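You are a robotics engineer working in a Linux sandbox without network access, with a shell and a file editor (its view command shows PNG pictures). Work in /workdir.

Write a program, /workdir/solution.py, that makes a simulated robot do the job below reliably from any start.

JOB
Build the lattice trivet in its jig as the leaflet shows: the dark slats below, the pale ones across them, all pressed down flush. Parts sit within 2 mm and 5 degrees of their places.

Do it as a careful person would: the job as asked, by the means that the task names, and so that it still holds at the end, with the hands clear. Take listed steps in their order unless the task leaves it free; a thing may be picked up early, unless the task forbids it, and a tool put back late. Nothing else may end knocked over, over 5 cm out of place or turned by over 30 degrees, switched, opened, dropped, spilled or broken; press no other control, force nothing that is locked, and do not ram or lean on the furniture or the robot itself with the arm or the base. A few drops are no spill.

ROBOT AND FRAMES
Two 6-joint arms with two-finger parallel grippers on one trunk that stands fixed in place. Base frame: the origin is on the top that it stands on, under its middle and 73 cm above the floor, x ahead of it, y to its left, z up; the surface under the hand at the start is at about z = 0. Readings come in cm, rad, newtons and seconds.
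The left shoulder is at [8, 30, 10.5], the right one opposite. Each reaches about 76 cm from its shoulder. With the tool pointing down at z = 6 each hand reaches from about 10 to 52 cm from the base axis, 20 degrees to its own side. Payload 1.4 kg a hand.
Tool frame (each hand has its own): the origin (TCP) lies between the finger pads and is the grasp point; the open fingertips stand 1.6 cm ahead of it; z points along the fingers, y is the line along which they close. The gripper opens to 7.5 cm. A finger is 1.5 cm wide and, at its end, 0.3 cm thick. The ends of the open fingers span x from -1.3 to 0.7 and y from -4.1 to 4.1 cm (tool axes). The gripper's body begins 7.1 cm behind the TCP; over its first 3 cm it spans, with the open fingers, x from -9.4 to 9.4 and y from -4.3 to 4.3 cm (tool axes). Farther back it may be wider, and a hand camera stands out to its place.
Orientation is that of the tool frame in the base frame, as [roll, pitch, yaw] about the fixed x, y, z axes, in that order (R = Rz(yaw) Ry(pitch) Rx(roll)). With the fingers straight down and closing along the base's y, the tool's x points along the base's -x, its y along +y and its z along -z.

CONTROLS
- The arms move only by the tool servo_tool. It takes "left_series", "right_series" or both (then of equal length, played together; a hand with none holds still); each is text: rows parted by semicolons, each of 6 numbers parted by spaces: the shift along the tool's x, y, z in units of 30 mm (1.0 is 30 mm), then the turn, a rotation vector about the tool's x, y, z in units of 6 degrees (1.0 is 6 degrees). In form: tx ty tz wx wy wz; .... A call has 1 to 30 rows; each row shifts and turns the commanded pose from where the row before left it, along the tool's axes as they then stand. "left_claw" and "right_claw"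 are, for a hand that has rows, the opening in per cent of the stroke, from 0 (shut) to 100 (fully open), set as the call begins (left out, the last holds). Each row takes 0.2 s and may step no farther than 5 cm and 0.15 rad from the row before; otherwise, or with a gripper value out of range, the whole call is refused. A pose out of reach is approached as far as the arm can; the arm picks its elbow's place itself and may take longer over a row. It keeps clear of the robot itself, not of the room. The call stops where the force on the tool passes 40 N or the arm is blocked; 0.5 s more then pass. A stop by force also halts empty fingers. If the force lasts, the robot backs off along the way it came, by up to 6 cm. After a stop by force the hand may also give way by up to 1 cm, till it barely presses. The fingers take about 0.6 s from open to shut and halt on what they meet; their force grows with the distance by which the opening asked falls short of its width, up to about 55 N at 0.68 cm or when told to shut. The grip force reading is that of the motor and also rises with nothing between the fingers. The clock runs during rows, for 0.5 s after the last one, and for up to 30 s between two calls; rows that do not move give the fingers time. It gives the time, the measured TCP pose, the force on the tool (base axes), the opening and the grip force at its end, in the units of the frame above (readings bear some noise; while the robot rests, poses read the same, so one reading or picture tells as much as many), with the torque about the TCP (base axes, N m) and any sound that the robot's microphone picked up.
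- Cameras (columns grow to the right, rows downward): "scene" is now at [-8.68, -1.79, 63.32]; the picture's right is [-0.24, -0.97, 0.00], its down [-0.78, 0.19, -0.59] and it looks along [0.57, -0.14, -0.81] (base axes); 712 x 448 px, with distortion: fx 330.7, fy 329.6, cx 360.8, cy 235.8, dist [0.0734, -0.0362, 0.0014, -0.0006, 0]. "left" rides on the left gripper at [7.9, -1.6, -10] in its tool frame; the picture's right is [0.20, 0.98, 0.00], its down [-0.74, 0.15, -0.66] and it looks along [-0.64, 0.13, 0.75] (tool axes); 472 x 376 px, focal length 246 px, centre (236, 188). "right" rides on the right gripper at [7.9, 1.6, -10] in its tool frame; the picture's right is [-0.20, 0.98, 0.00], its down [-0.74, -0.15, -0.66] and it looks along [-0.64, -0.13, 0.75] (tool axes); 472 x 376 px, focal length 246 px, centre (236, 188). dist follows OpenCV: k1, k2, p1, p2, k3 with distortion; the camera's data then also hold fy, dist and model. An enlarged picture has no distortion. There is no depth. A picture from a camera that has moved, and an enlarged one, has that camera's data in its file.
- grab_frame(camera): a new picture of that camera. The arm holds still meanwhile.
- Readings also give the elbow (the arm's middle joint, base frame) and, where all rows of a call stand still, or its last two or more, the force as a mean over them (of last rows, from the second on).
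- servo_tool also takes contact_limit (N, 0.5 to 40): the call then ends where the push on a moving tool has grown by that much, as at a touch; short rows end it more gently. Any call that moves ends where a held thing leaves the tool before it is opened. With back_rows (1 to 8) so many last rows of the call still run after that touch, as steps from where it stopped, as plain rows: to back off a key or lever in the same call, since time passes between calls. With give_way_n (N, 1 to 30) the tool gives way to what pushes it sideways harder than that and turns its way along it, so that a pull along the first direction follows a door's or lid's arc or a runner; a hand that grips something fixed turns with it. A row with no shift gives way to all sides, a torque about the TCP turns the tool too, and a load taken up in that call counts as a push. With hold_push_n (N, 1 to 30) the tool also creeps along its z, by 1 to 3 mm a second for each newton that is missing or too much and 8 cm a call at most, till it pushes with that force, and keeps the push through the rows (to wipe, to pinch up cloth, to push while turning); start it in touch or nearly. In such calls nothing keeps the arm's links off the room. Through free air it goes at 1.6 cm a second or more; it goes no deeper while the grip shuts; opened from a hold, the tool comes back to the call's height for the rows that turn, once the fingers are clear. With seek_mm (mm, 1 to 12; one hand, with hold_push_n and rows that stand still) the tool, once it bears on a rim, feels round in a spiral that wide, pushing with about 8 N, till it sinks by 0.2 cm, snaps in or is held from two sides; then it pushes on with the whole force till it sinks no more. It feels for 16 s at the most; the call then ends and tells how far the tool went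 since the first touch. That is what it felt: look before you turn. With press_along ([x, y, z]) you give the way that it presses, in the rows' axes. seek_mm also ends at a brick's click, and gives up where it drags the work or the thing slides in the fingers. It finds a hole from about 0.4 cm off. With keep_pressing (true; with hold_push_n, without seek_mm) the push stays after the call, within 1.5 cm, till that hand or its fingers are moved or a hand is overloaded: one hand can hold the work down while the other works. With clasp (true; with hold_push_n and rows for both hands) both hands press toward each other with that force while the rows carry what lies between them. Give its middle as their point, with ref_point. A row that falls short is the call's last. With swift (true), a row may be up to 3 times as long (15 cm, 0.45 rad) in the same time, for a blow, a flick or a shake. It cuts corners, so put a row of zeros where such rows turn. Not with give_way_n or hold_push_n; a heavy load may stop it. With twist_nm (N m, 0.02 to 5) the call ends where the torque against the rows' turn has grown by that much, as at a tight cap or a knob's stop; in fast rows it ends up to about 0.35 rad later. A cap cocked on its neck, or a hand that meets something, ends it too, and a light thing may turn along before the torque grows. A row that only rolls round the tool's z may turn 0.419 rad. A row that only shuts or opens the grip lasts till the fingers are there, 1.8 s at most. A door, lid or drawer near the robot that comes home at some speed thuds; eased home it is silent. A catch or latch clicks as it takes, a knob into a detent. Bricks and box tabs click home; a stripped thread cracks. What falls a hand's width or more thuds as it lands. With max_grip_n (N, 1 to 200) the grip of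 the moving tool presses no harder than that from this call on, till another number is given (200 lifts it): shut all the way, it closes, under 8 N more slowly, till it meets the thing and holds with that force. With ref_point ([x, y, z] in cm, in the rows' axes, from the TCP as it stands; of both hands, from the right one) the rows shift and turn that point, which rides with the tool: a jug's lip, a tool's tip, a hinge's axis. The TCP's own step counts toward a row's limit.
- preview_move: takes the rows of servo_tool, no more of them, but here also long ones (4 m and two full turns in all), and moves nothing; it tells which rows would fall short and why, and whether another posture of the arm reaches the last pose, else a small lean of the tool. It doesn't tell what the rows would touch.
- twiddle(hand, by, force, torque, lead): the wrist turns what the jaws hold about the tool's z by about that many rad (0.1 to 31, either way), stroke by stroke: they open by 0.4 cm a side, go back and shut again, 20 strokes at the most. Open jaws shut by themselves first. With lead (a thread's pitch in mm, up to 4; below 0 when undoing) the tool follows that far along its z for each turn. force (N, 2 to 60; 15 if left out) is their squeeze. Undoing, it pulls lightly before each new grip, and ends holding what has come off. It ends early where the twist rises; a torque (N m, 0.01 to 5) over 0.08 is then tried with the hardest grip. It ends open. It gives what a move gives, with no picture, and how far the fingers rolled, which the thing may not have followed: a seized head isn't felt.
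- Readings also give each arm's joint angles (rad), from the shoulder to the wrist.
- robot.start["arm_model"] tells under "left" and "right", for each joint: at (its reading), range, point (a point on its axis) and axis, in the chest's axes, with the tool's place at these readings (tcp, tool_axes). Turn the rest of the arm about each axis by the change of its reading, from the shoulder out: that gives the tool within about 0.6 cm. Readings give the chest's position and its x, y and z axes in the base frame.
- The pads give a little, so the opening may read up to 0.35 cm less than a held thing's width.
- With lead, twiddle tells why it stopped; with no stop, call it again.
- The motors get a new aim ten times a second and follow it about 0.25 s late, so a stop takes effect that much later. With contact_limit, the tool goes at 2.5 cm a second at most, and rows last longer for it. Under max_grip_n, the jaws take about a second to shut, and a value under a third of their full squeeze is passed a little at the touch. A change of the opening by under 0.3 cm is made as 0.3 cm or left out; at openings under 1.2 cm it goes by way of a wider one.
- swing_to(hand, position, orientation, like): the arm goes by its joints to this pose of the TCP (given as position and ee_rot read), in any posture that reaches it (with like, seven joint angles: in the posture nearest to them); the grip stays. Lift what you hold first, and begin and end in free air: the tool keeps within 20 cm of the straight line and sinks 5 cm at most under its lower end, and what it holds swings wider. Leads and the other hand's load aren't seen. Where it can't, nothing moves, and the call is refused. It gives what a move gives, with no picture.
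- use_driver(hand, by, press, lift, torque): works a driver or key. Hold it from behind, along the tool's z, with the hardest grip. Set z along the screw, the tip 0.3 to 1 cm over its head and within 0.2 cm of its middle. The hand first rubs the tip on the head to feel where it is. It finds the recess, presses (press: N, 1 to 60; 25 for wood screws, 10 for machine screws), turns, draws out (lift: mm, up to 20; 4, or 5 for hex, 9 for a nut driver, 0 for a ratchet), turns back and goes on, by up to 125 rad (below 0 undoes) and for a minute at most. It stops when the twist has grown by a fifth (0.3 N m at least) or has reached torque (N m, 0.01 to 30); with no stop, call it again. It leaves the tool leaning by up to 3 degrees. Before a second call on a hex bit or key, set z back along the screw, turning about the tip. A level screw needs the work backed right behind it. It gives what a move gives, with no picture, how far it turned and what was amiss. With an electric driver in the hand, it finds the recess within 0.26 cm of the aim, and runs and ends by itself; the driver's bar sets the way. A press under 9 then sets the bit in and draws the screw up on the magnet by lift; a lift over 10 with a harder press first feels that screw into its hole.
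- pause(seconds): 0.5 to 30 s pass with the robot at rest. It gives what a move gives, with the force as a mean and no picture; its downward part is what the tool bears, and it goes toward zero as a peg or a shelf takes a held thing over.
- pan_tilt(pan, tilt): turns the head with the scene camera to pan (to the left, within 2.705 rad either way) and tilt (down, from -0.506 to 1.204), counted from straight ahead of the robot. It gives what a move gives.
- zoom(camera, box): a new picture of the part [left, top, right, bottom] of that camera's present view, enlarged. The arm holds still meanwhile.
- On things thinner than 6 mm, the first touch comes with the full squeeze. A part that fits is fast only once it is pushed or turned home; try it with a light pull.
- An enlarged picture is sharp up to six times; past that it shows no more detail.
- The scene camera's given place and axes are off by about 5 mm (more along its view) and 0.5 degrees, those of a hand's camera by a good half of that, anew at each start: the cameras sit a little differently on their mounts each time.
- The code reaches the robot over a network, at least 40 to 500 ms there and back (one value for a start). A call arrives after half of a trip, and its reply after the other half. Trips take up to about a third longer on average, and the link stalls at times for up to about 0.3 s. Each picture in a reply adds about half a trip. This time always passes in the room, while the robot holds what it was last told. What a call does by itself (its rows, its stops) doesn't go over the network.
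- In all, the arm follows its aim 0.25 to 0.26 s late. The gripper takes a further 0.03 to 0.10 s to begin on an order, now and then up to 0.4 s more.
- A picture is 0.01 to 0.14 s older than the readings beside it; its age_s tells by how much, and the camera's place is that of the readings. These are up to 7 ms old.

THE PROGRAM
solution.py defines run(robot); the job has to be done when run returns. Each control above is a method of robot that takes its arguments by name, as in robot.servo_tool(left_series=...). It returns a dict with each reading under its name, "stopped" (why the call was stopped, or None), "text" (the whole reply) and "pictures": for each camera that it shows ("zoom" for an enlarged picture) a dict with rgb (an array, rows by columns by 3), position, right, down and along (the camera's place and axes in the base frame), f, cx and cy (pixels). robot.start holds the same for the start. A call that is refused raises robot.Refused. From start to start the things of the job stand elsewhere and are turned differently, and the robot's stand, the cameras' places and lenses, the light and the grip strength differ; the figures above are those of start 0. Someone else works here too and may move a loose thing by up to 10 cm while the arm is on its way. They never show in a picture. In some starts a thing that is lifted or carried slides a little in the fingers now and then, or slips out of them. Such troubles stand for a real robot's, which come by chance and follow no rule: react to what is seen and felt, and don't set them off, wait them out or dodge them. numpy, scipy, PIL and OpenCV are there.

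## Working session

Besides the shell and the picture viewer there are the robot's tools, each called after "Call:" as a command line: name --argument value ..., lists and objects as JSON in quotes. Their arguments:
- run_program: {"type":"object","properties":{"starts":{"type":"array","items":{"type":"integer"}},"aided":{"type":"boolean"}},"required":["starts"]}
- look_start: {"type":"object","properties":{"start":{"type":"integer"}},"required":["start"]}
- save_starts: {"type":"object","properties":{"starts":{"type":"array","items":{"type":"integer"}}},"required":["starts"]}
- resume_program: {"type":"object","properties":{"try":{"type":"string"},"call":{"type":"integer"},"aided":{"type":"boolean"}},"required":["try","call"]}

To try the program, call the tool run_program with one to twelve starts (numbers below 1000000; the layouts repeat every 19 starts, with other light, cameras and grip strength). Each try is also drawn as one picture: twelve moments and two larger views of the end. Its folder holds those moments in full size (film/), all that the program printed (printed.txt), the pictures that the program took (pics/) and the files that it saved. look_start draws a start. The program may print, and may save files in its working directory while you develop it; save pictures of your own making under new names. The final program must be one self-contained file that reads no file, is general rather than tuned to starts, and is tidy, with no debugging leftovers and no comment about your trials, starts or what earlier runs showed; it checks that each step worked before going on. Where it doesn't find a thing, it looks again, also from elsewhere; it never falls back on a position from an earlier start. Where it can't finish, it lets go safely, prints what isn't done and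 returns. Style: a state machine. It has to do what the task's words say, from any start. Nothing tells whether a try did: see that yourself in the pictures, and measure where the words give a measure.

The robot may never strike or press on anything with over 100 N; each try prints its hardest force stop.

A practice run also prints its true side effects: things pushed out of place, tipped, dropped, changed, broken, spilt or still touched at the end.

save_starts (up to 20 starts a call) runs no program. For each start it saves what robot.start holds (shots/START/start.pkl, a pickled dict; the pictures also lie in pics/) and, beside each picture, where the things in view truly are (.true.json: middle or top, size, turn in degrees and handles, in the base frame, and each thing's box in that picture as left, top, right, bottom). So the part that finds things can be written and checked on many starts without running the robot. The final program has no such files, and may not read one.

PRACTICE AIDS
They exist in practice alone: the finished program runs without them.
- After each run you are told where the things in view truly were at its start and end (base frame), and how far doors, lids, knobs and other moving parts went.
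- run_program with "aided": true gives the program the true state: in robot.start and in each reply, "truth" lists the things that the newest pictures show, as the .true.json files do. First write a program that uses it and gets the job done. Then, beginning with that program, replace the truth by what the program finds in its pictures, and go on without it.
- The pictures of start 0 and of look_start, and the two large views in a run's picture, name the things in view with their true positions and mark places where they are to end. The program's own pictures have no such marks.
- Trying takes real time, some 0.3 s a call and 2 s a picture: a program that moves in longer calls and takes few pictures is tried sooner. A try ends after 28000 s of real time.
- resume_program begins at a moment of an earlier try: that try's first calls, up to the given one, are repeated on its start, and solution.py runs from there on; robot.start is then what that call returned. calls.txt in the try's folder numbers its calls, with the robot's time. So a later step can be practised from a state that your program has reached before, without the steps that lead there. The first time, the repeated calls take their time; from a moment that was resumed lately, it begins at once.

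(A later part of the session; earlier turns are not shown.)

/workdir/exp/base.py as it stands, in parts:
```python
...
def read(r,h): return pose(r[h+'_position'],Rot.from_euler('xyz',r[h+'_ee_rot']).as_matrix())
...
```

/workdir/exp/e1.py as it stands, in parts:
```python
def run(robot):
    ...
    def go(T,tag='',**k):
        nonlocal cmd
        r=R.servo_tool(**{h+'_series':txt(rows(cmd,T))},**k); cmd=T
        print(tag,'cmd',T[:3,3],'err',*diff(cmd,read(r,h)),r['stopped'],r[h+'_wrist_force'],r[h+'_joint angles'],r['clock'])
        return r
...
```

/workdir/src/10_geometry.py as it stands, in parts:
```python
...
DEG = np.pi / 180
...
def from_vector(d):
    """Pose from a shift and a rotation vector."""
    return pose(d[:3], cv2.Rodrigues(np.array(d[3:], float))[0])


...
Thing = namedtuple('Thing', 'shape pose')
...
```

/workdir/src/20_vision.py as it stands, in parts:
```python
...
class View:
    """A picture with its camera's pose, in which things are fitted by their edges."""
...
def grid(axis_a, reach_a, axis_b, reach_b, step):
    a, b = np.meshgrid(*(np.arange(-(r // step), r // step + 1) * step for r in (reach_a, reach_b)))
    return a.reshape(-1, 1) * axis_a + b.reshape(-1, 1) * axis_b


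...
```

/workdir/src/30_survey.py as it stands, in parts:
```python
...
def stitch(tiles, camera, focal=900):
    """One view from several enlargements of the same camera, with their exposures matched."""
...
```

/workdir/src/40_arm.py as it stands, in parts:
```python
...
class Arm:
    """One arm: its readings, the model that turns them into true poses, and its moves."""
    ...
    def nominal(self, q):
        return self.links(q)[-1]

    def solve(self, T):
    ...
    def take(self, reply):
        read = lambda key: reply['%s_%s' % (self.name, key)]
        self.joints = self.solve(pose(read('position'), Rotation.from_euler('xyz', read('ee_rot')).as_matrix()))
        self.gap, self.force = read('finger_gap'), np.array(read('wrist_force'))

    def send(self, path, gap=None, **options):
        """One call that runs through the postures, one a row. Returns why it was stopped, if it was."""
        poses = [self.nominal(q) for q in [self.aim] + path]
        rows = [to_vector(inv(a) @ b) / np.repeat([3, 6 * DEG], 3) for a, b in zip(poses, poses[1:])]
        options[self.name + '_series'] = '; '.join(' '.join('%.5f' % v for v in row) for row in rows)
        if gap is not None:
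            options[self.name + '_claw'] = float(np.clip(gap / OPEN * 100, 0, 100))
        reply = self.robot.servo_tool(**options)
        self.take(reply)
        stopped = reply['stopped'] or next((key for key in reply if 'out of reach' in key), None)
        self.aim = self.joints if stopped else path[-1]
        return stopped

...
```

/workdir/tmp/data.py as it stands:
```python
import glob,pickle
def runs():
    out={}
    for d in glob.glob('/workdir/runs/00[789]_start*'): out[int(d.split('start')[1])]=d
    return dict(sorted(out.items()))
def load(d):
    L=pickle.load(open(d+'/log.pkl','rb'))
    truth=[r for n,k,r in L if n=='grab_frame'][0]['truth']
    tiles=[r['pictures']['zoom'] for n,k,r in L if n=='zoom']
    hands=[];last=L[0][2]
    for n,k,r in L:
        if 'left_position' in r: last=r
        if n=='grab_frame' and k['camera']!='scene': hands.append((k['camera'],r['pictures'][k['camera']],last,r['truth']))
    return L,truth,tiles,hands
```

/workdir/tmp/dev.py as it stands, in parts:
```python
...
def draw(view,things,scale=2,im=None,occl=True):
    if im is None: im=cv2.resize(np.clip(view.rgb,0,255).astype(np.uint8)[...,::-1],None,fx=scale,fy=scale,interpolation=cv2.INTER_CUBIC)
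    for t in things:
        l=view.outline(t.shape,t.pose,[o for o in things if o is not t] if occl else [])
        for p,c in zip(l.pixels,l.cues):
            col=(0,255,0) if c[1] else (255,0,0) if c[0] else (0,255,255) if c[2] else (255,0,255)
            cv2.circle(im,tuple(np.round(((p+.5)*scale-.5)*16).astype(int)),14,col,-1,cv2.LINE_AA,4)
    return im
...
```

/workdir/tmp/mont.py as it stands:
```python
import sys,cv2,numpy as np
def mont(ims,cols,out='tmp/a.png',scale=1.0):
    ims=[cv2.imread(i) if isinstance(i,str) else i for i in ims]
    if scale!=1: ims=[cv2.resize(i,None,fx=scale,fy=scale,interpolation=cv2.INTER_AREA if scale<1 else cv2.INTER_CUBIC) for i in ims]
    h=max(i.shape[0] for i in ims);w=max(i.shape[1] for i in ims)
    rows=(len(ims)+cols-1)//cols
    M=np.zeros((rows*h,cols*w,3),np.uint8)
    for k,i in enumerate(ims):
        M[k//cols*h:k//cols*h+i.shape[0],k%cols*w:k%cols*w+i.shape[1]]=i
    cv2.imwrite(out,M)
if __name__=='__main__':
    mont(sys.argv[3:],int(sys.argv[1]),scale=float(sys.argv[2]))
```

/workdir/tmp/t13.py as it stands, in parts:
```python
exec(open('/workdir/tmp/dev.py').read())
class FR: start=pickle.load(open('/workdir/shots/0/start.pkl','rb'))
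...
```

```bash
cd /workdir; head -150 runs/015_start4/debug.txt | cut -c1-200
```

```text
0 > unfold t 0 cpu 0
2 > survey t 4 cpu 0
10 survey jig q 0.74 False
10 survey 3 0 [('long dark slat', ([37.34, 35.83,  2.01]), 0), ('long dark slat', ([47.72, 26.18,  2.02]), 0), ('long pale slat', ([ 38.67, -17.28,   2.02]), 0), ('short dark slat', ([48.39, 30.08,  2
10 > calibrate t 20 cpu 10
13 calib q 0.77 [-0.01  0.26  0.42  0.39 -0.49 -0.83]
15 calib q 0.75 [-0.08  0.    0.06 -0.31 -0.42  0.18]
17 calib q 0.77 [-0.12 -0.04  0.14  0.35 -0.29 -0.02]
20 calib q 0.76 [-0.2  -0.09 -0.2   0.07 -0.1   0.07]
22 calib q 0.82 [ 0.2   0.06  0.03  0.21 -0.23 -0.18]
27 calib q 0.71 [-1.49  0.14 -0.06  2.49 -0.48 -1.96]
29 calib q 0.70 [ 0.03 -0.07  0.06 -0.2   0.44  0.14]
31 calib q 0.72 [ 0.19 -0.    0.19  0.33 -0.34  0.06]
34 calib q 0.72 [ 0.11  0.02 -0.25  0.06  0.25  0.1 ]
36 calib q 0.75 [-0.1  -0.02  0.05  0.07  0.01 -0.02]
36 > choose t 72 cpu 15
36 plan left long dark slat att 0 cost 1.1 grip [ 2.49 -0.    1.53] [-0.05  0.   -1.  ] 2.7
36 > pick t 72 cpu 16
40 lying q 0.77/132 [ 0.27 -0.08 -0.01 -0.64 -0.55 -0.29]
42 at grasp [-0.16 -0.09 -0.02] [ 0.15 -0.1   0.02 -0.06 -0.01  0.1 ]
43 gap 1.1 held [-2.56  0.1   1.64]
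44 > deliver t 85 cpu 16
44 > seat t 85 cpu 16
46 held q 0.70/42 [ 0.02  0.01 -0.17 -0.16  0.02  0.3 ]
46 jig q 0.75/337 [-0.04  0.13 -0.02  0.12  0.14 -0.33]
46    ERR [ 0.22 -0.35  4.43  0.22 -0.04  4.55] lead [ 0.18  0.04  0.25 -0.36 -0.2   0.  ] F [-1.8  1.3 -0.5]
48 held q 0.60/43 [ 0.01  0.   -0.02 -0.16  0.01  0.05]
48 jig q 0.73/300 [-0.08  0.15 -0.02  0.1   0.11 -0.29]
48    ERR [ 0.05 -0.01  0.7   0.05  0.05  0.74] lead [ 0.13 -0.02 -0.   -0.14 -0.29 -0.23] F [ 1.2 -0.1  1. ]
49    settled [ 0.01 -0.02  0.86  0.01  0.    0.9 ]
51 held q 0.56/43 [0.02 0.01 0.01 0.02 0.   0.1 ]
51 jig q 0.72/297 [-0.03  0.11 -0.04  0.1   0.16 -0.26]
51    ERR [-0.19  0.02  0.15 -0.19 -0.04  0.01] lead [ 0.02  0.52  1.09 -1.22 -0.35 -0.19] F [0.6 0.5 2.5]
53 > verify t 98 cpu 17
55 jig q 0.71/449 [-0.03  0.08 -0.02  0.08  0.09 -0.25]
55 verify 1 q 0.62 [-0.12  0.04  0.59 -0.13  0.04  0.33]
55 TROUBLE the long dark slat does not seem to sit flush
55 > recover t 99 cpu 17
58 > survey t 102 cpu 17
68 survey jig q 0.66 [-0. -0.  0.  0.  0.  0.]
68 inspect 1 q 0.69 [-0.27  0.    0.48 -0.28  0.08  0.14]
68 survey 3 0 [('long dark slat', ([36.44,  3.35,  4.81]), 0), ('long dark slat', ([47.71, 26.18,  2.02]), 0), ('short dark slat', ([32.89, 26.27,  2.01]), 0), ('long pale slat', ([ 38.68, -17.28,   2
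68 > calibrate t 122 cpu 29
68 > choose t 122 cpu 29
68 plan left long dark slat att 0 cost 1.5 grip [ 2.49 -0.    1.53] [-0.05  0.   -1.  ] 2.7
68 > pick t 123 cpu 29
71 lying q 0.66/114 [ 0.11  0.09  0.02  0.04  0.71 -0.56]
74 at grasp [0.05 0.01 0.12] [-0.    0.05 -0.12 -0.36 -0.26  0.4 ]
75 gap 1.09 held [-2.39 -0.04  1.78]
76 > deliver t 135 cpu 30
76 > seat t 135 cpu 30
78 held q 0.71/44 [ 0.05  0.02 -0.14 -0.01  0.02  0.36]
78 jig q 0.76/344 [-0.01  0.07 -0.02  0.06  0.08 -0.17]
78    ERR [ 0.12 -0.15  4.38  0.12  0.11  4.42] lead [ 0.05  0.11 -0.12 -0.04 -0.02 -0.13] F [0.3 0.5 0.7]
80 held q 0.65/45 [-0.01 -0.   -0.06 -0.07  0.01  0.  ]
80 jig q 0.71/310 [-0.03  0.1  -0.03  0.06  0.07 -0.25]
80    ERR [ 0.04 -0.14  1.1   0.04 -0.02  1.05] lead [ 0.11  0.37 -0.01 -0.16 -0.08 -0.32] F [ 0.2 -1.1  0.4]
86    settled [-0.18 -0.14  1.42 -0.18 -0.14  1.31]
88 held q 0.55/45 [-0.01 -0.   -0.01 -0.05  0.01 -0.07]
88 jig q 0.74/304 [ 0.02  0.08 -0.06  0.08  0.17 -0.15]
88    ERR [-0.2  -0.14  0.45 -0.2  -0.18  0.33] lead [-0.06  1.07  1.28 -1.31 -0.32 -0.25] F [ 3.2 -3.9  7.3]
91 held q 0.64/45 [ 0.    0.    0.01 -0.03  0.   -0.04]
91 jig q 0.73/301 [ 0.08  0.05 -0.02  0.03  0.22 -0.05]
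91    ERR [-0.14  0.13  0.97 -0.14  0.07  0.94] lead [-0.12  0.16 -0.12 -0.06 -0.12 -0.24] F [ 0.8 -1.   0.1]
95    settled [-0.01 -0.05  0.9  -0.01 -0.02  0.87]
97 held q 0.62/43 [ 0.01  0.01  0.02  0.03  0.   -0.02]
97 jig q 0.74/295 [ 0.04  0.07 -0.02  0.05  0.1  -0.14]
97    ERR [ 0.06 -0.02 -0.03  0.06 -0.01 -0.14] lead [-0.08  0.32  0.21 -0.59 -0.04 -0.1 ] F [ 1.6 -1.7  2.2]
99 > verify t 161 cpu 31
101 jig q 0.75/444 [-0.01  0.11  0.01  0.09  0.16 -0.23]
101 verify 1 q 0.62 [0.39 0.04 0.36 0.39 0.06 0.52]
101 TROUBLE the long dark slat does not seem to sit flush
101 > recover t 162 cpu 31
104 > survey t 164 cpu 31
114 survey jig q 0.74 [ 0. -0.  0.  0.  0. -0.]
114 inspect 1 q 0.71 [ 0.   -0.    0.04  0.   -0.01 -0.  ]
114 survey 3 1 [('long dark slat', ([47.72, 26.18,  2.02]), 0), ('short dark slat', ([32.9 , 26.28,  2.01]), 0), ('long pale slat', ([ 38.67, -17.28,   2.01]), 0), ('short dark slat', ([48.4 , 30.08, 
114 > calibrate t 185 cpu 43
114 > choose t 185 cpu 43
114 plan left long dark slat att 0 cost 1.7 grip [ 2.49 -0.    1.53] [-0.05  0.   -1.  ] 2.7
114 > pick t 185 cpu 43
116 lying q 0.72/131 [ 0.22 -0.09 -0.05 -0.42 -0.29 -0.21]
119 at grasp [ 0.02  0.03 -0.03] [-0.01  0.03  0.03 -0.14 -0.11  0.03]
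120 gap 1.1 held [-2.39 -0.03  1.63]
121 > deliver t 197 cpu 43
121 > seat t 197 cpu 43
123 held q 0.71/43 [ 0.05  0.02 -0.1  -0.06  0.01  0.11]
123 jig q 0.73/378 [-0.02  0.14 -0.02  0.07  0.06 -0.35]
123    ERR [ 0.15 -0.31  4.41  0.15 -0.05  4.45] lead [ 0.06  0.15 -0.23  0.21 -0.17 -0.18] F [-1.4  1.1  0.7]
126 held q 0.58/43 [ 0.02  0.01 -0.03 -0.03  0.   -0.01]
126 jig q 0.70/323 [-0.06  0.13  0.01 -0.06  0.22 -0.29]
126    ERR [ 0.06  0.08  0.72  0.06 -0.01  0.72] lead [ 0.23 -0.27 -0.17 -0.07 -0.13 -0.12] F [ 5.  -4.2  1.4]
131    settled [-0.03 -0.02  0.99 -0.03  0.    1.  ]
133 held q 0.61/43 [ 0.01  0.01 -0.04  0.    0.01  0.12]
133 jig q 0.68/315 [-0.04  0.13 -0.05  0.12  0.23 -0.35]
133    ERR [-0.03  0.03  0.12 -0.03  0.01  0.02] lead [ 0.03  0.5   0.71 -1.12 -0.22 -0.22] F [ 1.7 -0.8  4.1]
135 > verify t 216 cpu 44
137 jig q 0.71/476 [-0.    0.1  -0.04 -0.04  0.08 -0.31]
137 verify 0 q 0.63 [0.36 0.06 0.42 0.36 0.04 0.57]
137 TROUBLE the long dark slat does not seem to sit flush
137 > recover t 217 cpu 44
140 > survey t 220 cpu 44
150 survey jig q 0.73 [0.17 0.05 0.   0.   0.   0.01]
150 inspect 1 q 0.58 [-0.   -0.01  0.   -0.    0.   -0.01]
150 inspect 0 q 0.72 [-0.05 -0.02 -0.02 -0.05 -0.01  0.03]
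150 survey 3 2 [('short dark slat', ([32.84, 26.44,  2.01]), 0), ('short dark slat', ([48.35, 30.23,  2.01]), 0), ('long pale slat', ([ 38.63, -17.11,   2.01]), 0), ('long pale slat', ([ 38.38, -28.01
150 > calibrate t 243 cpu 56
150 > choose t 243 cpu 56
150 plan left short dark slat att 0 cost 1.4 grip [-1.5  -0.    1.57] [-0.17  0.   -0.98] 2.7
150 > pick t 244 cpu 57
153 lying q 0.73/77 [-0.14  0.09 -0.05 -0.39  0.03 -0.33]
155 at grasp [-0.11 -0.09  0.11] [-0.13 -0.08 -0.09 -0.12  0.05  0.24]
156 gap 1.1 held [1.87 0.07 1.38]
157 > deliver t 261 cpu 57
157 > seat t 261 cpu 57
159 held q 0.65/44 [-0.06  0.02  0.04  0.03 -0.   -0.03]
159 jig q 0.75/367 [-0.31  0.02  0.    0.07  0.24 -0.32]
159    ERR [0.53 0.38 4.5  0.53 0.44 4.53] lead [ 0.05  1.1  -1.59  0.35  0.29  0.01] F [-2.2  1.5 -0.7]
162 held q 0.56/44 [ 0.03  0.01  0.03 -0.03 -0.   -0.02]
162 jig q 0.75/301 [-0.31  0.09  0.01  0.09  0.27 -0.29]
162    ERR [ 0.09 -0.08  0.7   0.09 -0.06  0.84] lead [ 0.14 -0.14  0.27 -0.68 -0.19 -0.28] F [ 0.6  0.1 -0.1]
164    settled [-0.03  0.    0.89 -0.03  0.01  0.87]
166 held q 0.52/44 [ 0.01  0.01  0.01 -0.05 -0.    0.09]
166 jig q 0.74/280 [-0.3   0.06 -0.02  0.2   0.29 -0.22]
166    ERR [-0.03 -0.    0.44 -0.03  0.02  0.33] lead [ 0.08  0.8   0.86 -1.56 -0.46 -0.29] F [ 1.9 -0.7  4.6]
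169 held q 0.63/44 [ 0.01  0.    0.01 -0.05 -0.    0.05]
169 jig q 0.72/315 [-0.26  0.04 -0.01  0.21  0.29 -0.21]
169    ERR [-0.01  0.01  1.29 -0.01 -0.    1.27] lead [ 0.    0.62 -0.34  0.   -0.69 -0.08] F [-0.3  0.8  0.1]
175    settled [-0.05 -0.    1.1  -0.05  0.01  1.08]
177 held q 0.60/44 [ 0.01  0.    0.01 -0.08 -0.    0.02]
177 jig q 0.73/274 [-0.22 -0.   -0.01  0.18  0.26 -0.16]
177    ERR [-0.    0.06  0.09 -0.    0.04  0.04] lead [ 0.02  0.54  0.89 -1.61  0.09 -0.18] F [ 2.4 -2.9  4.9]
179 > verify t 296 cpu 58
181 jig q 0.73/436 [-0.24  0.   -0.    0.15  0.28 -0.19]
181 verify 3 q 0.64 [0.22 0.07 0.3  0.22 0.07 0.43]
181 TROUBLE the short dark slat does not seem to sit flush
181 > recover t 298 cpu 58
184 > survey t 301 cpu 58
194 survey jig q 0.72 [-0.   -0.    0.    0.    0.    0.02]
194 inspect 1 q 0.58 [ 0.   -0.01  0.    0.    0.   -0.02]
194 inspect 0 q 0.72 [-0.05 -0.02 -0.02 -0.05 -0.    0.03]
194 inspect 3 q 0.60 [-0.04  0.   -0.05 -0.04  0.01 -0.08]
194 survey 3 3 [('short dark slat', ([48.34, 30.23,  2.  ]), 0), ('long pale slat', ([ 38.64, -17.12,   2.01]), 0), ('long pale slat', ([ 38.39, -28.03,   2.01]), 0), ('long pale slat', ([ 37.4 , -32.
194 > calibrate t 325 cpu 71
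194 > choose t 325 cpu 71
194 plan left short dark slat att 0 cost 2.1 grip [-2.47  0.    1.77] [ 0.17  0.   -0.98] 2.7
194 > pick t 325 cpu 72
196 lying q 0.75/101 [-0.22 -0.01  0.02  0.53  0.25 -0.21]
198 at grasp [0.03 0.06 0.1 ] [-0.05  0.06 -0.09 -0.04  0.05 -0.05]
199 gap 1.09 held [-2.07 -0.06  2.26]
```

```bash
cd /workdir && grep -v "held q\|jig q\|> \(deliver\|recover\|calibrate\|survey\|choose\|pick\)" runs/015_start4/debug.txt | sed -n '95,135p' | cut -c1-220; echo ======; grep -v "> \(deliver\|recover\|calibrate\|survey\|choose\|pick\)" runs/015_start13/debug.txt | awk '$1>150' | head -120 | grep -v "settled" | cut -c1-200
```

```text
224 plan right long pale slat att 0 cost 2.2 grip [ 4.35 -0.    1.93] [-0.05  0.   -1.  ] 2.7
226 lying q 0.59/124 [0.4  0.3  0.03 0.19 0.1  0.29]
229 at grasp [-0.08  0.02  0.08] [ 0.08  0.01 -0.09  0.1  -0.06 -0.05]
230 gap 1.09 held [-4.32 -0.01  2.24]
231 > seat t 407 cpu 86
233    ERR [ 0.06  0.03  4.52  0.05 -0.11  4.39] lead [ 0.21 -0.06 -0.42 -0.09  0.34 -0.01] F [1.9 2.4 0.7]
235    ERR [-0.09 -0.06  3.07 -0.09 -0.15  2.96] lead [ 0.12 -0.25  0.56 -0.66  0.19 -0.13] F [-2.2 -2.6 -1.9]
237    settled [-0.04 -0.03  2.46 -0.04 -0.    2.41]
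239    ERR [ 0.07 -0.05  0.24  0.07 -0.01  0.23] lead [ 0.07 -0.01  1.67 -1.77 -0.03 -0.07] F [0.  1.  3.5]
241 > verify t 426 cpu 87
243 verify 4 q 0.61 [ 0.31 -0.09  0.56  0.31 -0.04  0.56]
243 TROUBLE the long pale slat does not seem to sit flush
256 inspect 4 q 0.69 [ 0.43 -0.02  0.54  0.43  0.1   0.65]
256 survey 3 4 [('long pale slat', ([38.02,  3.38,  5.1 ]), 0), ('long pale slat', ([ 38.65, -17.46,   2.01]), 0), ('long pale slat', ([ 38.41, -28.37,   2.01]), 0), ('short pale slat', ([ 33.19, -39.87,   2.  ]), 0), ('
256 plan right long pale slat att 0 cost 4.0 grip [ 4.56 -0.    1.79] [-0.41  0.   -0.91] 2.7
259 lying q 0.76/100 [ 1.41 -0.39  0.4   0.84  0.48 -0.03]
263 at grasp [0.05 0.08 0.21] [-0.14  0.08 -0.17 -0.49 -0.23  0.28]
264 gap 0.0 held [-3.29 -0.1   3.67]
264 TROUBLE the fingers did not close on the long pale slat as they should
277 inspect 1 q 0.58 [-0.03  0.06  0.09 -0.03  0.02  0.06]
277 inspect 0 q 0.62 [-0.    0.06  0.11 -0.    0.02  0.05]
277 inspect 3 q 0.55 [-0.05  0.05  0.11 -0.05  0.04  0.09]
277 inspect 2 q 0.66 [0.01 0.05 0.11 0.01 0.04 0.08]
277 survey 3 4 [('long pale slat', ([ 38.64, -17.46,   2.01]), 0), ('long pale slat', ([ 38.4 , -28.37,   2.01]), 0), ('long pale slat', ([37.48,  3.31,  5.6 ]), 0), ('short pale slat', ([ 33.18, -39.86,   2.  ]), 0), ('
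277 plan left long pale slat att 0 cost 3.3 grip [-4.35  0.    1.93] [ 0.05  0.   -1.  ] 2.7
280 lying q 0.76/117 [ 0.47  0.11  0.08  0.44  0.09 -0.34]
283 at grasp [ 0.07 -0.03  0.02] [-0.07 -0.03 -0.02  0.04  0.04  0.32]
284 gap 0.0 held [-4.18  0.05  2.16]
284 TROUBLE the fingers did not close on the long pale slat as they should
297 inspect 1 q 0.57 [-0.02  0.06  0.09 -0.03  0.03  0.06]
297 inspect 0 q 0.61 [-0.    0.06  0.11 -0.    0.02  0.05]
297 inspect 3 q 0.55 [-0.05  0.06  0.11 -0.05  0.05  0.11]
297 inspect 2 q 0.67 [0.01 0.05 0.11 0.01 0.04 0.08]
297 survey 3 4 [('long pale slat', ([ 38.64, -17.46,   2.01]), 0), ('long pale slat', ([37.48,  3.31,  5.6 ]), 0), ('long pale slat', ([ 38.4 , -28.36,   2.01]), 0), ('short pale slat', ([ 33.17, -39.86,   2.  ]), 0), ('
297 plan right long pale slat att 0 cost 3.7 grip [-4.35  0.    1.93] [ 0.05  0.   -1.  ] 2.7
300 lying q 0.79/113 [ 0.35  0.46  0.16 -1.27  0.35 -0.05]
304 at grasp [-0.01  0.01 -0.08] [ 0.02  0.01  0.08  0.16  0.09 -0.06]
305 gap 0.0 held [-4.27 -0.01  2.06]
305 TROUBLE the fingers did not close on the long pale slat as they should
318 inspect 1 q 0.58 [-0.02  0.05  0.08 -0.02  0.03  0.06]
318 inspect 0 q 0.62 [-0.    0.05  0.1  -0.    0.04  0.07]
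======
152 held q 0.46/52 [ 0.04  0.15 -0.    0.05  0.09  0.01]
155 offered q 0.67/88 [-0.05  0.19 -0.08 -0.31  0.07 -0.02]
157 at take [ 0.08 -0.17  0.1   0.13  0.65 -0.02]
158 gap 1.1 held [-1.79  0.17  2.36]
162 held q 0.61/40 [-0.07  0.02 -0.08 -0.01  0.01  0.25]
162 > seat t 298 cpu 67
164 held q 0.67/40 [ 0.05  0.   -0.07 -0.06  0.    0.07]
164 jig q 0.68/451 [ 0.24  0.02  0.17 -0.11 -0.26  0.18]
164    ERR [-0.3   0.17  3.85 -0.3   0.12  3.66] lead [-0.02 -0.38 -0.31 -0.19 -0.01 -0.1 ] F [2.4 2.3 1. ]
167 held q 0.60/40 [-0.01  0.    0.01  0.04 -0.   -0.03]
167 jig q 0.64/402 [ 0.19  0.13  0.1  -0.   -0.37  0.25]
167    ERR [-0.05 -0.12  0.99 -0.05 -0.1   1.  ] lead [ 0.19  0.02 -0.83  0.38  0.04  0.24] F [-6.9 -5.  -0.4]
173 held q 0.54/39 [ 0.12 -0.    0.06 -0.01  0.01  0.23]
173 jig q 0.65/361 [ 0.17  0.09  0.07 -0.12 -0.25  0.07]
173    ERR [ 0.23 -0.02  0.    0.23  0.08  0.08] lead [-0.07  0.51  0.46 -0.63 -0.23  0.1 ] F [3.4 2.8 3.4]
175 > verify t 320 cpu 68
177 jig q 0.68/494 [ 0.24  0.01  0.07 -0.11 -0.46  0.04]
177 verify 2 q 0.59 [-0.36  0.04  0.46 -0.36  0.06  0.32]
177 TROUBLE the short dark slat does not seem to sit flush
198 survey jig q 0.69 [-0.01  0.    0.    0.    0.   -0.01]
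198 inspect 1 q 0.56 [-0.07  0.08  0.02 -0.07  0.06  0.1 ]
198 inspect 0 q 0.58 [-0.04  0.04  0.07 -0.04  0.05  0.03]
198 inspect 3 q 0.53 [ 0.01  0.01  0.02  0.01 -0.    0.01]
198 inspect 2 q 0.69 [ 0.04  0.01 -0.    0.04  0.01 -0.02]
198 survey 3 4 [('long pale slat', ([ 38.53, -20.56,   2.01]), 0), ('long pale slat', ([ 38.8 , -14.28,   2.01]), 0), ('long pale slat', ([ 32.93, -30.89,   2.01]), 0), ('short pale slat', ([48.42, -9
198 plan right long pale slat att 0 cost 1.8 grip [ 4.5  -0.    1.57] [-0.17  0.   -0.98] 2.7
200 lying q 0.63/124 [ 0.4   0.13 -0.01  0.42  0.34  0.22]
202 at grasp [-0.01  0.05  0.04] [ 0.02  0.05 -0.05  0.2  -0.37  0.09]
203 gap 1.1 held [-4.17 -0.03  2.4 ]
204 > seat t 380 cpu 86
206 held q 0.59/33 [ 0.08 -0.01  0.03 -0.13 -0.   -0.09]
206 jig q 0.71/526 [ 0.17  0.02  0.2  -0.05 -0.24  0.19]
206    ERR [0.13 0.37 3.78 0.13 0.25 3.98] lead [ 0.15 -0.28 -0.47  0.03  0.18  0.04] F [2.1 1.7 0.7]
208 held q 0.62/32 [ 0.04 -0.01  0.05 -0.09 -0.   -0.03]
208 jig q 0.69/480 [ 0.17  0.03  0.22 -0.06 -0.26  0.19]
208    ERR [-0.03  0.    2.64 -0.03 -0.04  2.65] lead [ 0.23 -0.32 -0.37  0.03  0.28  0.  ] F [1.8 2.2 0. ]
210 held q 0.69/34 [ 0.01 -0.01 -0.   -0.09 -0.    0.06]
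210 jig q 0.64/445 [ 0.21  0.07  0.08  0.   -0.15  0.19]
210    ERR [ 0.14 -0.05  1.35  0.14 -0.04  1.11] lead [ 0.09  1.55  0.7  -1.61  0.42 -0.19] F [1.1 0.8 6.5]
213 held q 0.63/32 [ 0.02 -0.    0.03 -0.05 -0.   -0.03]
213 jig q 0.71/478 [ 0.17  0.05  0.17  0.05 -0.16  0.25]
213    ERR [ 0.1  -0.1   2.57  0.1  -0.08  2.56] lead [ 0.05  0.54 -0.77  0.44  0.33  0.05] F [-1.4 -2.1  0.1]
218 held q 0.64/32 [ 0.01  0.   -0.    0.04  0.01 -0.14]
218 jig q 0.29/444 [-0.    0.5  -0.02 -0.06 -0.02 -0.04]
218 TROUBLE the jig is not where it was
238 survey jig q 0.55 [ 0.01 -0.01  0.    0.    0.    0.01]
238 inspect 1 q 0.39 [ 0.06  0.02 -0.97  0.06  0.03 -0.93]
238 inspect 0 q 0.59 [-0.01  0.05  0.08 -0.01  0.04  0.06]
238 inspect 3 q 0.40 [ 0.03  0.02 -0.94  0.03  0.01 -0.92]
238 inspect 2 q 0.69 [0.03 0.   0.05 0.03 0.   0.  ]
238 survey 3 2 [('long pale slat', ([ 38.79, -14.27,   2.01]), 0), ('long pale slat', ([ 32.93, -30.88,   2.02]), 0), ('short pale slat', ([48.41, -9.33,  0.6 ]), 3), ('short pale slat', ([ 44.89, -34
238 > lay_down t 502 cpu 106
238 lay at [18.  -3.   1.1] -100.0
241 held q 0.69/30 [-0.09  0.    0.06  0.12  0.   -0.26]
262 survey jig q 0.61 [-0.   -0.01  0.    0.    0.   -0.01]
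262 inspect 0 q 0.60 [-0.   -0.    0.01 -0.   -0.    0.  ]
262 inspect 2 q 0.70 [0.03 0.   0.05 0.03 0.   0.01]
262 survey 3 2 [('long pale slat', ([ 38.78, -14.27,   2.01]), 0), ('long pale slat', ([ 32.94, -30.88,   2.02]), 0), ('long pale slat', ([18.91, -3.31,  1.1 ]), 0), ('short dark slat', ([28.89,  6.69
262 plan left short dark slat att 3 cost 2.2 grip [-5.38 -1.53 -0.  ] [-0.05  1.    0.  ] 3.7
265 lying q 0.65/63 [ 0.14 -0.12  0.12  0.48  0.15  0.02]
267 at grasp [ 0.01 -0.03  0.14] [-0.04  0.01 -0.14 -0.13 -0.27  0.02]
268 gap 2.09 held [ 5.5  -0.01  1.36]
269 > lay_down t 588 cpu 124
269 lay at [15.  12.   0.6] 180.0
271 held q 0.65/53 [-0.03  0.03 -0.    0.03  0.   -0.01]
284 survey jig q 0.67 [ 0.18  0.11  0.    0.    0.   -0.01]
284 inspect 0 q 0.60 [-0.02  0.03  0.06 -0.02  0.06  0.06]
284 inspect 2 q 0.72 [ 0.02 -0.01  0.03  0.02 -0.    0.  ]
284 survey 3 2 [('long pale slat', ([ 38.65, -14.1 ,   2.02]), 0), ('short dark slat', ([15.02, 12.13,  0.6 ]), 1), ('short pale slat', ([48.27, -9.2 ,  0.6 ]), 3), ('long pale slat', ([18.79, -3.16, 
284 > search t 621 cpu 138
322 plan left long dark slat att 2 cost 3.0 grip [ 6.49  0.   -1.53] [-0.05 -0.    1.  ] 2.7
326 lying q 0.30/144 [ 0.63  0.76 -0.04  0.22 -0.21  0.67]
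326 TROUBLE the long dark slat is not where it was
339 survey jig q 0.67 [-0.18 -0.11  0.    0.    0.    0.01]
339 inspect 0 q 0.59 [-0.01  0.06  0.09 -0.01  0.04  0.06]
339 inspect 2 q 0.69 [0.03 0.   0.05 0.03 0.   0.01]
339 survey 3 2 [('long pale slat', ([ 38.78, -14.27,   2.01]), 0), ('short dark slat', ([15.13, 11.98,  0.6 ]), 1), ('long pale slat', ([ 32.93, -30.87,   2.02]), 0), ('long pale slat', ([18.91, -3.3 
339 > search t 785 cpu 205
381 TROUBLE a long dark slat is nowhere to be seen
394 survey jig q 0.66 [-0.  0.  0.  0.  0. -0.]
394 inspect 0 q 0.59 [-0.   -0.    0.02 -0.   -0.   -0.  ]
394 inspect 2 q 0.69 [0.03 0.   0.05 0.03 0.   0.01]
394 survey 3 2 [('long pale slat', ([ 38.77, -14.27,   2.01]), 0), ('short dark slat', ([15.13, 11.98,  0.6 ]), 1), ('long pale slat', ([ 32.93, -30.87,   2.02]), 0), ('long pale slat', ([18.9 , -3.31
394 > search t 938 cpu 273
432 plan left long dark slat att 2 cost 2.4 grip [-5.5   0.   -1.57] [-0.17 -0.    0.98] 2.7
436 lying q 0.33/72 [ 0.95  0.73  0.04 -0.6   0.08  0.11]
436 TROUBLE the long dark slat is not where it was
449 survey jig q 0.67 [-0. -0.  0.  0.  0.  0.]
449 inspect 0 q 0.60 [-0.   -0.    0.02 -0.   -0.   -0.  ]
449 inspect 2 q 0.68 [0.03 0.   0.05 0.03 0.   0.01]
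449 survey 3 2 [('long pale slat', ([ 38.77, -14.27,   2.01]), 0), ('long pale slat', ([18.9 , -3.31,  1.1 ]), 0), ('long pale slat', ([ 32.92, -30.87,   2.02]), 0), ('short dark slat', ([15.13, 11.98
449 > search t 1091 cpu 339
463 plan right long dark slat att 0 cost 2.8 grip [-6.47  0.    1.77] [ 0.17  0.   -0.98] 2.7
467 lying q 0.40/152 [ 1.78 -1.42 -0.19 -2.36  1.23 -2.52]
467 TROUBLE the long dark slat is not where it was
480 survey jig q 0.67 [ 0.1   0.02  0.    0.    0.   -0.01]
480 inspect 0 q 0.62 [-0.02  0.05  0.08 -0.02  0.06  0.07]
480 inspect 2 q 0.72 [0.01 0.05 0.11 0.01 0.05 0.07]
480 survey 3 2 [('long pale slat', ([ 38.74, -14.17,   2.01]), 0), ('long pale slat', ([18.87, -3.21,  1.1 ]), 0), ('short dark slat', ([15.11, 12.07,  0.6 ]), 1), ('long pale slat', ([ 32.88, -30.78,
480 > search t 1181 cpu 375
522 TROUBLE a long dark slat is nowhere to be seen
535 survey jig q 0.67 [0. 0. 0. 0. 0. 0.]
535 inspect 0 q 0.62 [-0.02  0.05  0.08 -0.02  0.06  0.07]
535 inspect 2 q 0.72 [0.01 0.05 0.11 0.01 0.05 0.07]
535 survey 3 2 [('long pale slat', ([ 38.74, -14.17,   2.01]), 0), ('long pale slat', ([18.87, -3.22,  1.1 ]), 0), ('short dark slat', ([15.1 , 12.07,  0.6 ]), 1), ('long pale slat', ([ 32.89, -30.78,
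535 > search t 1341 cpu 441
573 plan left long dark slat att 2 cost 3.0 grip [-5.53  0.   -1.77] [-0.17 -0.    0.98] 2.7
577 lying q 0.32/70 [ 0.95  0.81  0.03 -0.17  0.11  0.3 ]
577 TROUBLE the long dark slat is not where it was
590 survey jig q 0.67 [0. 0. 0. 0. 0. 0.]
590 inspect 0 q 0.61 [-0.02  0.05  0.08 -0.02  0.06  0.07]
590 inspect 2 q 0.72 [0.01 0.05 0.11 0.01 0.05 0.07]
590 survey 3 2 [('long pale slat', ([ 38.74, -14.17,   2.01]), 0), ('short dark slat', ([15.11, 12.07,  0.6 ]), 1), ('long pale slat', ([18.88, -3.21,  1.1 ]), 0), ('long pale slat', ([ 32.88, -30.78,
590 > search t 1495 cpu 508
628 plan left long dark slat att 2 cost 1.9 grip [ 2.53  0.   -1.59] [-0.29 -0.    0.96] 2.7
632 lying q 0.29/115 [ 0.8   0.71 -0.01 -0.21 -0.24  0.52]
632 TROUBLE the long dark slat is not where it was
```

```bash
cd /workdir && cat >> tmp/dev.py <<'E'
def notes(d):
    d=glob.glob('/workdir/runs/'+d+'*')[0] if not d.startswith('/') else d
    return pickle.load(open(d+'/log.pkl','rb')),pickle.load(open(d+'/notes.pkl','rb'))
def T_(l): return [Thing(globals()[n],p) for n,p in l if n]
def view_of(L,N):
    n=N['n'];name,k,r=L[n]
    if name=='zoom':
        tiles=[]
        while L[n][0]=='zoom': tiles.insert(0,L[n][2]['pictures']['zoom']);n-=1
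        v=stitch(tiles,N['camera']) if len(tiles)>1 or True else View(tiles[0],N['camera'])
    else:
        while L[n][0]!='grab_frame': n-=1
        v=View(L[n][2]['pictures'][L[n][1]['camera']],N['camera'])
    if v.hidden.size<=len(N['hidden'])*8<v.hidden.size+8: v.hidden=np.unpackbits(N['hidden'])[:v.hidden.size].reshape(v.hidden.shape)
    return v
E
cat > tmp/show.py <<'E'
exec(open('/workdir/tmp/dev.py').read())
# show.py run cols scale n[:tagprefix] ...
L,NN=notes(sys.argv[1]);ims=[]
for a in sys.argv[4:]:
    n,_,tag=a.partition(':')
    N=[N for N in NN if N['n']==int(n) and N['tag'].startswith(tag.rstrip('!'))][-1]
    v=view_of(L,N);im=draw(v,[] if tag.endswith('!') else T_(N['things']),float(sys.argv[3]))
    cv2.putText(im,'%d %s'%(N['n'],N['tag']),(5,20),0,.7,(0,255,255),2);ims.append(im)
mont(ims,int(sys.argv[2]))
E
python tmp/show.py 015_start13 2 2 210:held 218:jig 167:held 155:off
```

```text
(no output)
```

View /workdir/tmp/a.png

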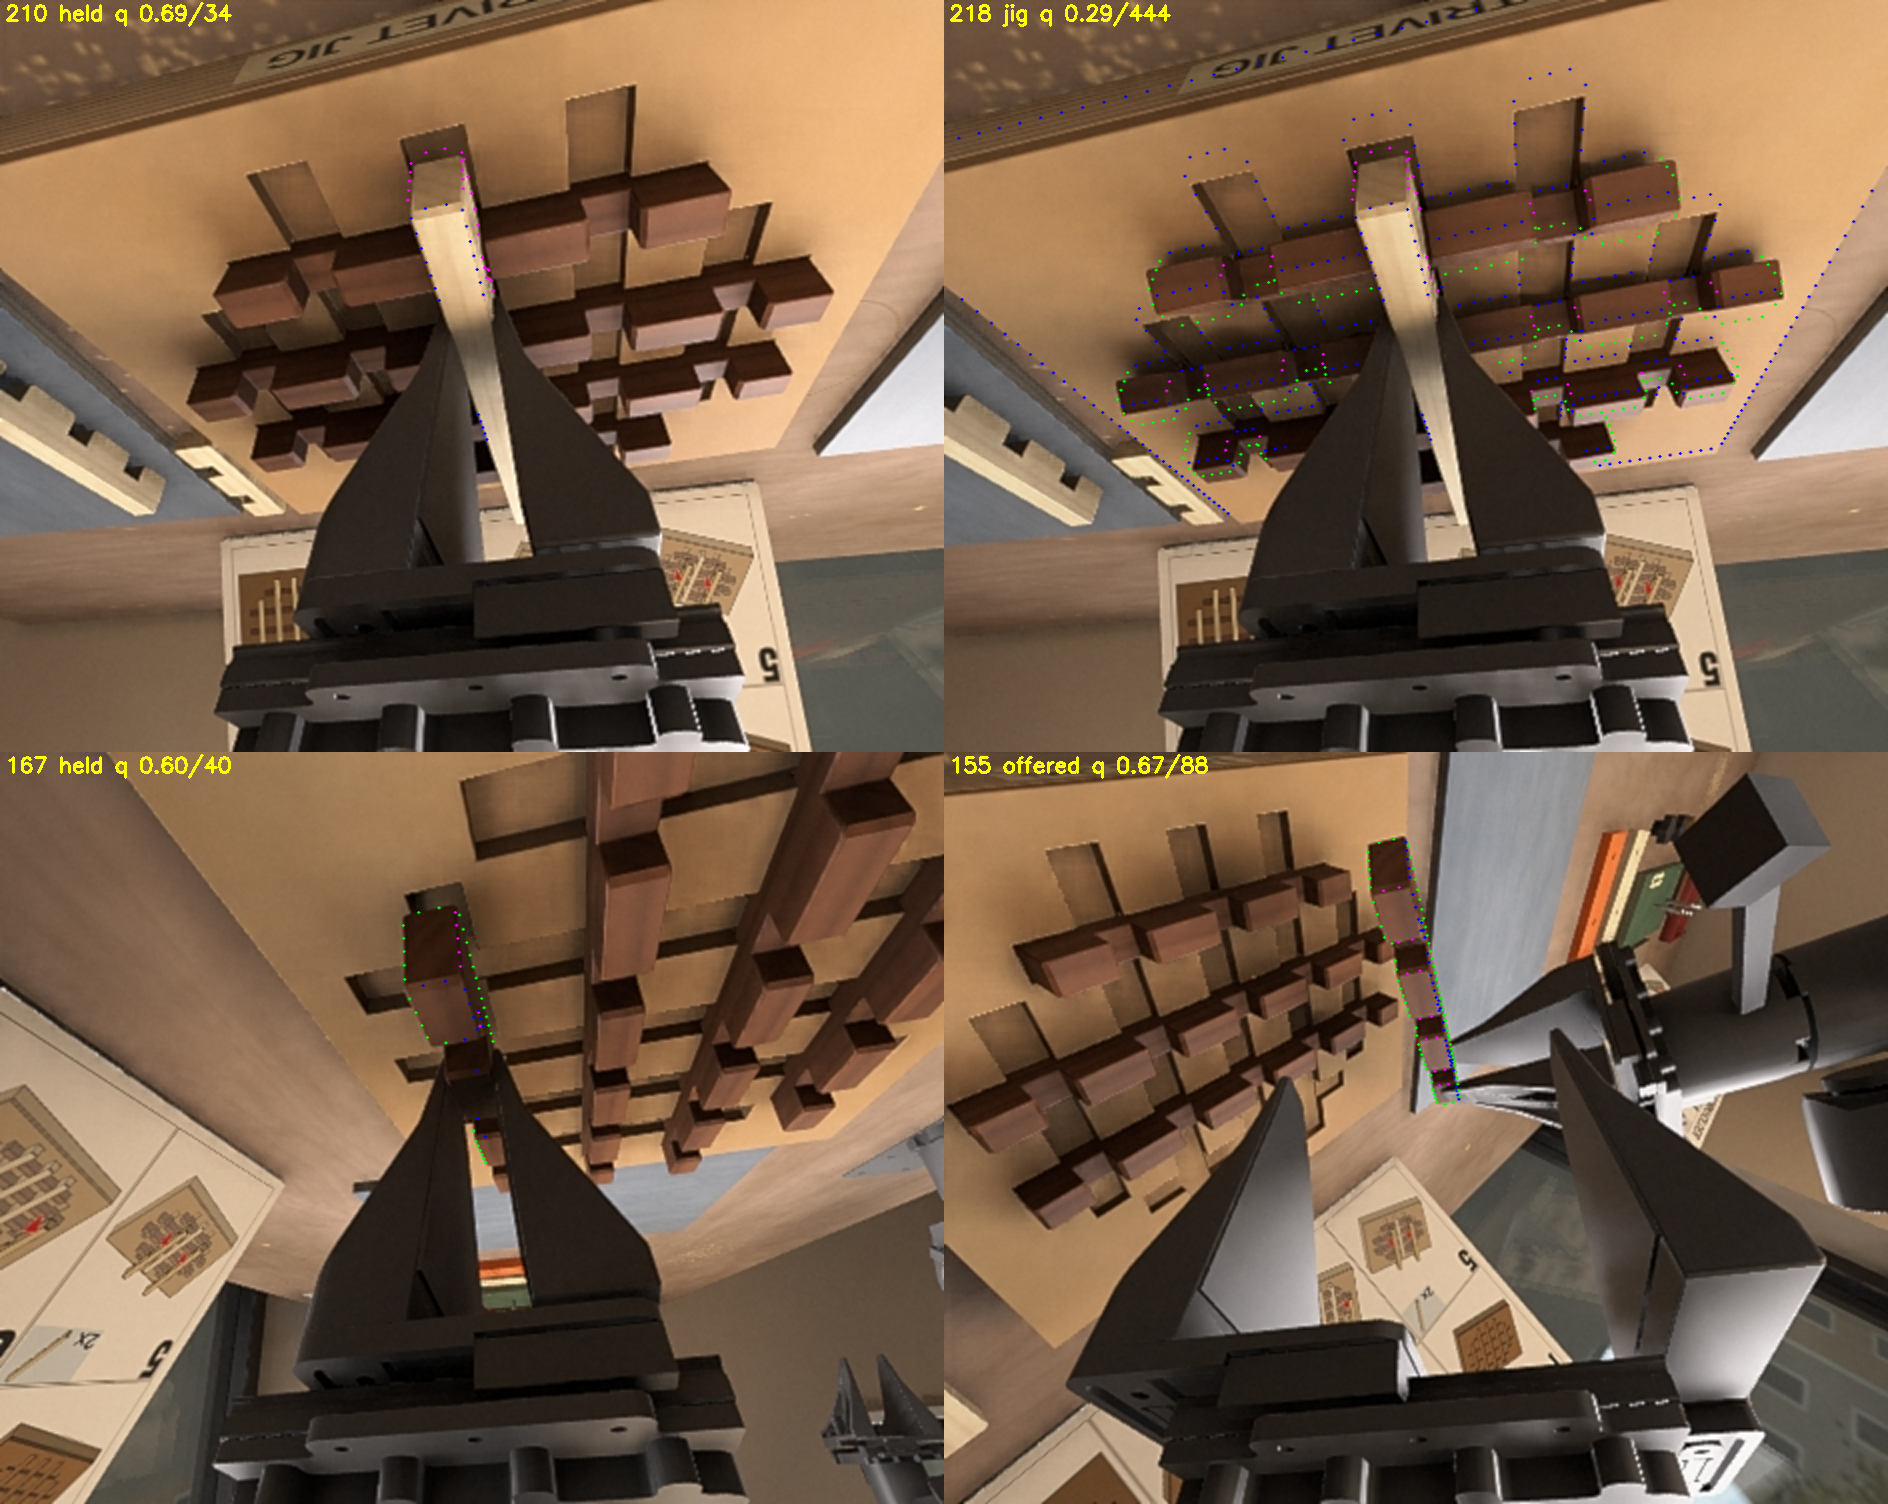

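```bash
cd /workdir && cat > tmp/t14.py <<'E'
exec(open('/workdir/tmp/dev.py').read())
def jac(a,q):
    T=a.nominal(q);J=[]
    for i in range(6):
        d=np.zeros(6);d[i]=1e-5;U=a.nominal(q+d)
        J.append(np.r_[(U[:3,3]-T[:3,3])/100,Rotation.from_matrix(U[:3,:3]@T[:3,:3].T).as_rotvec()]/1e-5)
    return np.array(J).T
def replay(L):
    class FR: start=L[0][2]
    arms={n:Arm(FR,n) for n in ('left','right')};cmd={n:a.nominal(a.aim) for n,a in arms.items()}
    for i,(name,k,r) in enumerate(L):
        if name!='servo_tool': continue
        for n,a in arms.items():
            if n+'_series' not in k: continue
            for row in k[n+'_series'].split(';'): cmd[n]=cmd[n]@from_vector(np.array(row.split(),float)*np.repeat([3,6*DEG],3))
            a.take(r)
            if r['stopped'] or any('reach' in x for x in r) or 'seek_mm' in k: cmd[n]=a.nominal(a.joints);break
            yield i,a,a.solve(cmd[n]),a.joints,np.r_[r[n+'_wrist_force'],r[n+'_moment']]
if __name__=='__main__':
  import matplotlib;matplotlib.use('Agg');import matplotlib.pyplot as plt
  fig,ax=plt.subplots(3,6,figsize=(18,9))
  for row,d in enumerate(('015_start4','015_start13','012_start5')):
    L=pickle.load(open('runs/%s/log.pkl'%d,'rb'));X=[];Y=[];S=[]
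    for i,a,aim,q,w in replay(L):
        X.append((aim-q)/DEG);Y.append(-jac(a,q).T@w);S.append(a.side)
    X,Y,S=map(np.array,(X,Y,S))
    for j in range(6):
        ax[row,j].scatter(X[:,j],Y[:,j],c=S,s=5,cmap='coolwarm');ax[row,j].grid()
    print(d,[np.polyfit(X[:,j],Y[:,j],1).round(3) for j in range(6)])
  plt.tight_layout();plt.savefig('tmp/a.png',dpi=80)
E
python tmp/t14.py
```

```text
Traceback (most recent call last):
  File "/workdir/tmp/t14.py", line 20, in <module>
    import matplotlib;matplotlib.use('Agg');import matplotlib.pyplot as plt
    ^^^^^^^^^^^^^^^^^
ModuleNotFoundError: No module named 'matplotlib'
```

```bash
cd /workdir && cat >> tmp/dev.py <<'E'
def scatter(x,y,c=None,title='',w=300,h=260):
    im=np.full((h,w,3),255,np.uint8);x=np.array(x);y=np.array(y)
    sx=max(abs(x).max(),1e-6)*1.05;sy=max(abs(y).max(),1e-6)*1.05
    cv2.line(im,(w//2,0),(w//2,h),(200,200,200));cv2.line(im,(0,h//2),(w,h//2),(200,200,200))
    for i,(a,b) in enumerate(zip(x,y)): cv2.circle(im,(int(w/2*(1+a/sx)),int(h/2*(1-b/sy))),2,(200,0,0) if c is None or c[i]>0 else (0,0,200),-1)
    cv2.putText(im,'%s x%.2f y%.2f'%(title,sx,sy),(3,14),0,.42,(0,0,0),1);cv2.rectangle(im,(0,0),(w,h),(0,0,0));return im
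E
python - <<'E'
s=open('/workdir/tmp/t14.py').read()
s=s.replace("  import matplotlib;matplotlib.use('Agg');import matplotlib.pyplot as plt\n  fig,ax=plt.subplots(3,6,figsize=(18,9))\n","  ims=[]\n").replace("ax[row,j].scatter(X[:,j],Y[:,j],c=S,s=5,cmap='coolwarm');ax[row,j].grid()","ims.append(scatter(X[:,j],Y[:,j],S,'q%d'%j))").replace("plt.tight_layout();plt.savefig('tmp/a.png',dpi=80)","mont(ims,6)")
open('/workdir/tmp/t14.py','w').write(s)
E
python tmp/t14.py
```

```text
015_start4 [array([0.08, 0.  ]), array([0.04, 0.01]), array([0.1 , 0.02]), array([-0.12,  0.  ]), array([ 0., -0.]), array([0.03, 0.  ])]
015_start13 [array([0.03, 0.02]), array([0.04, 0.01]), array([ 0.09, -0.01]), array([ 0.  , -0.05]), array([-0.  , -0.01]), array([0.01, 0.  ])]
012_start5 [array([0.66, 0.06]), array([ 0.06, -0.08]), array([-0.02, -0.11]), array([ 0.03, -0.13]), array([0.01, 0.02]), array([ 0.02, -0.02])]
```

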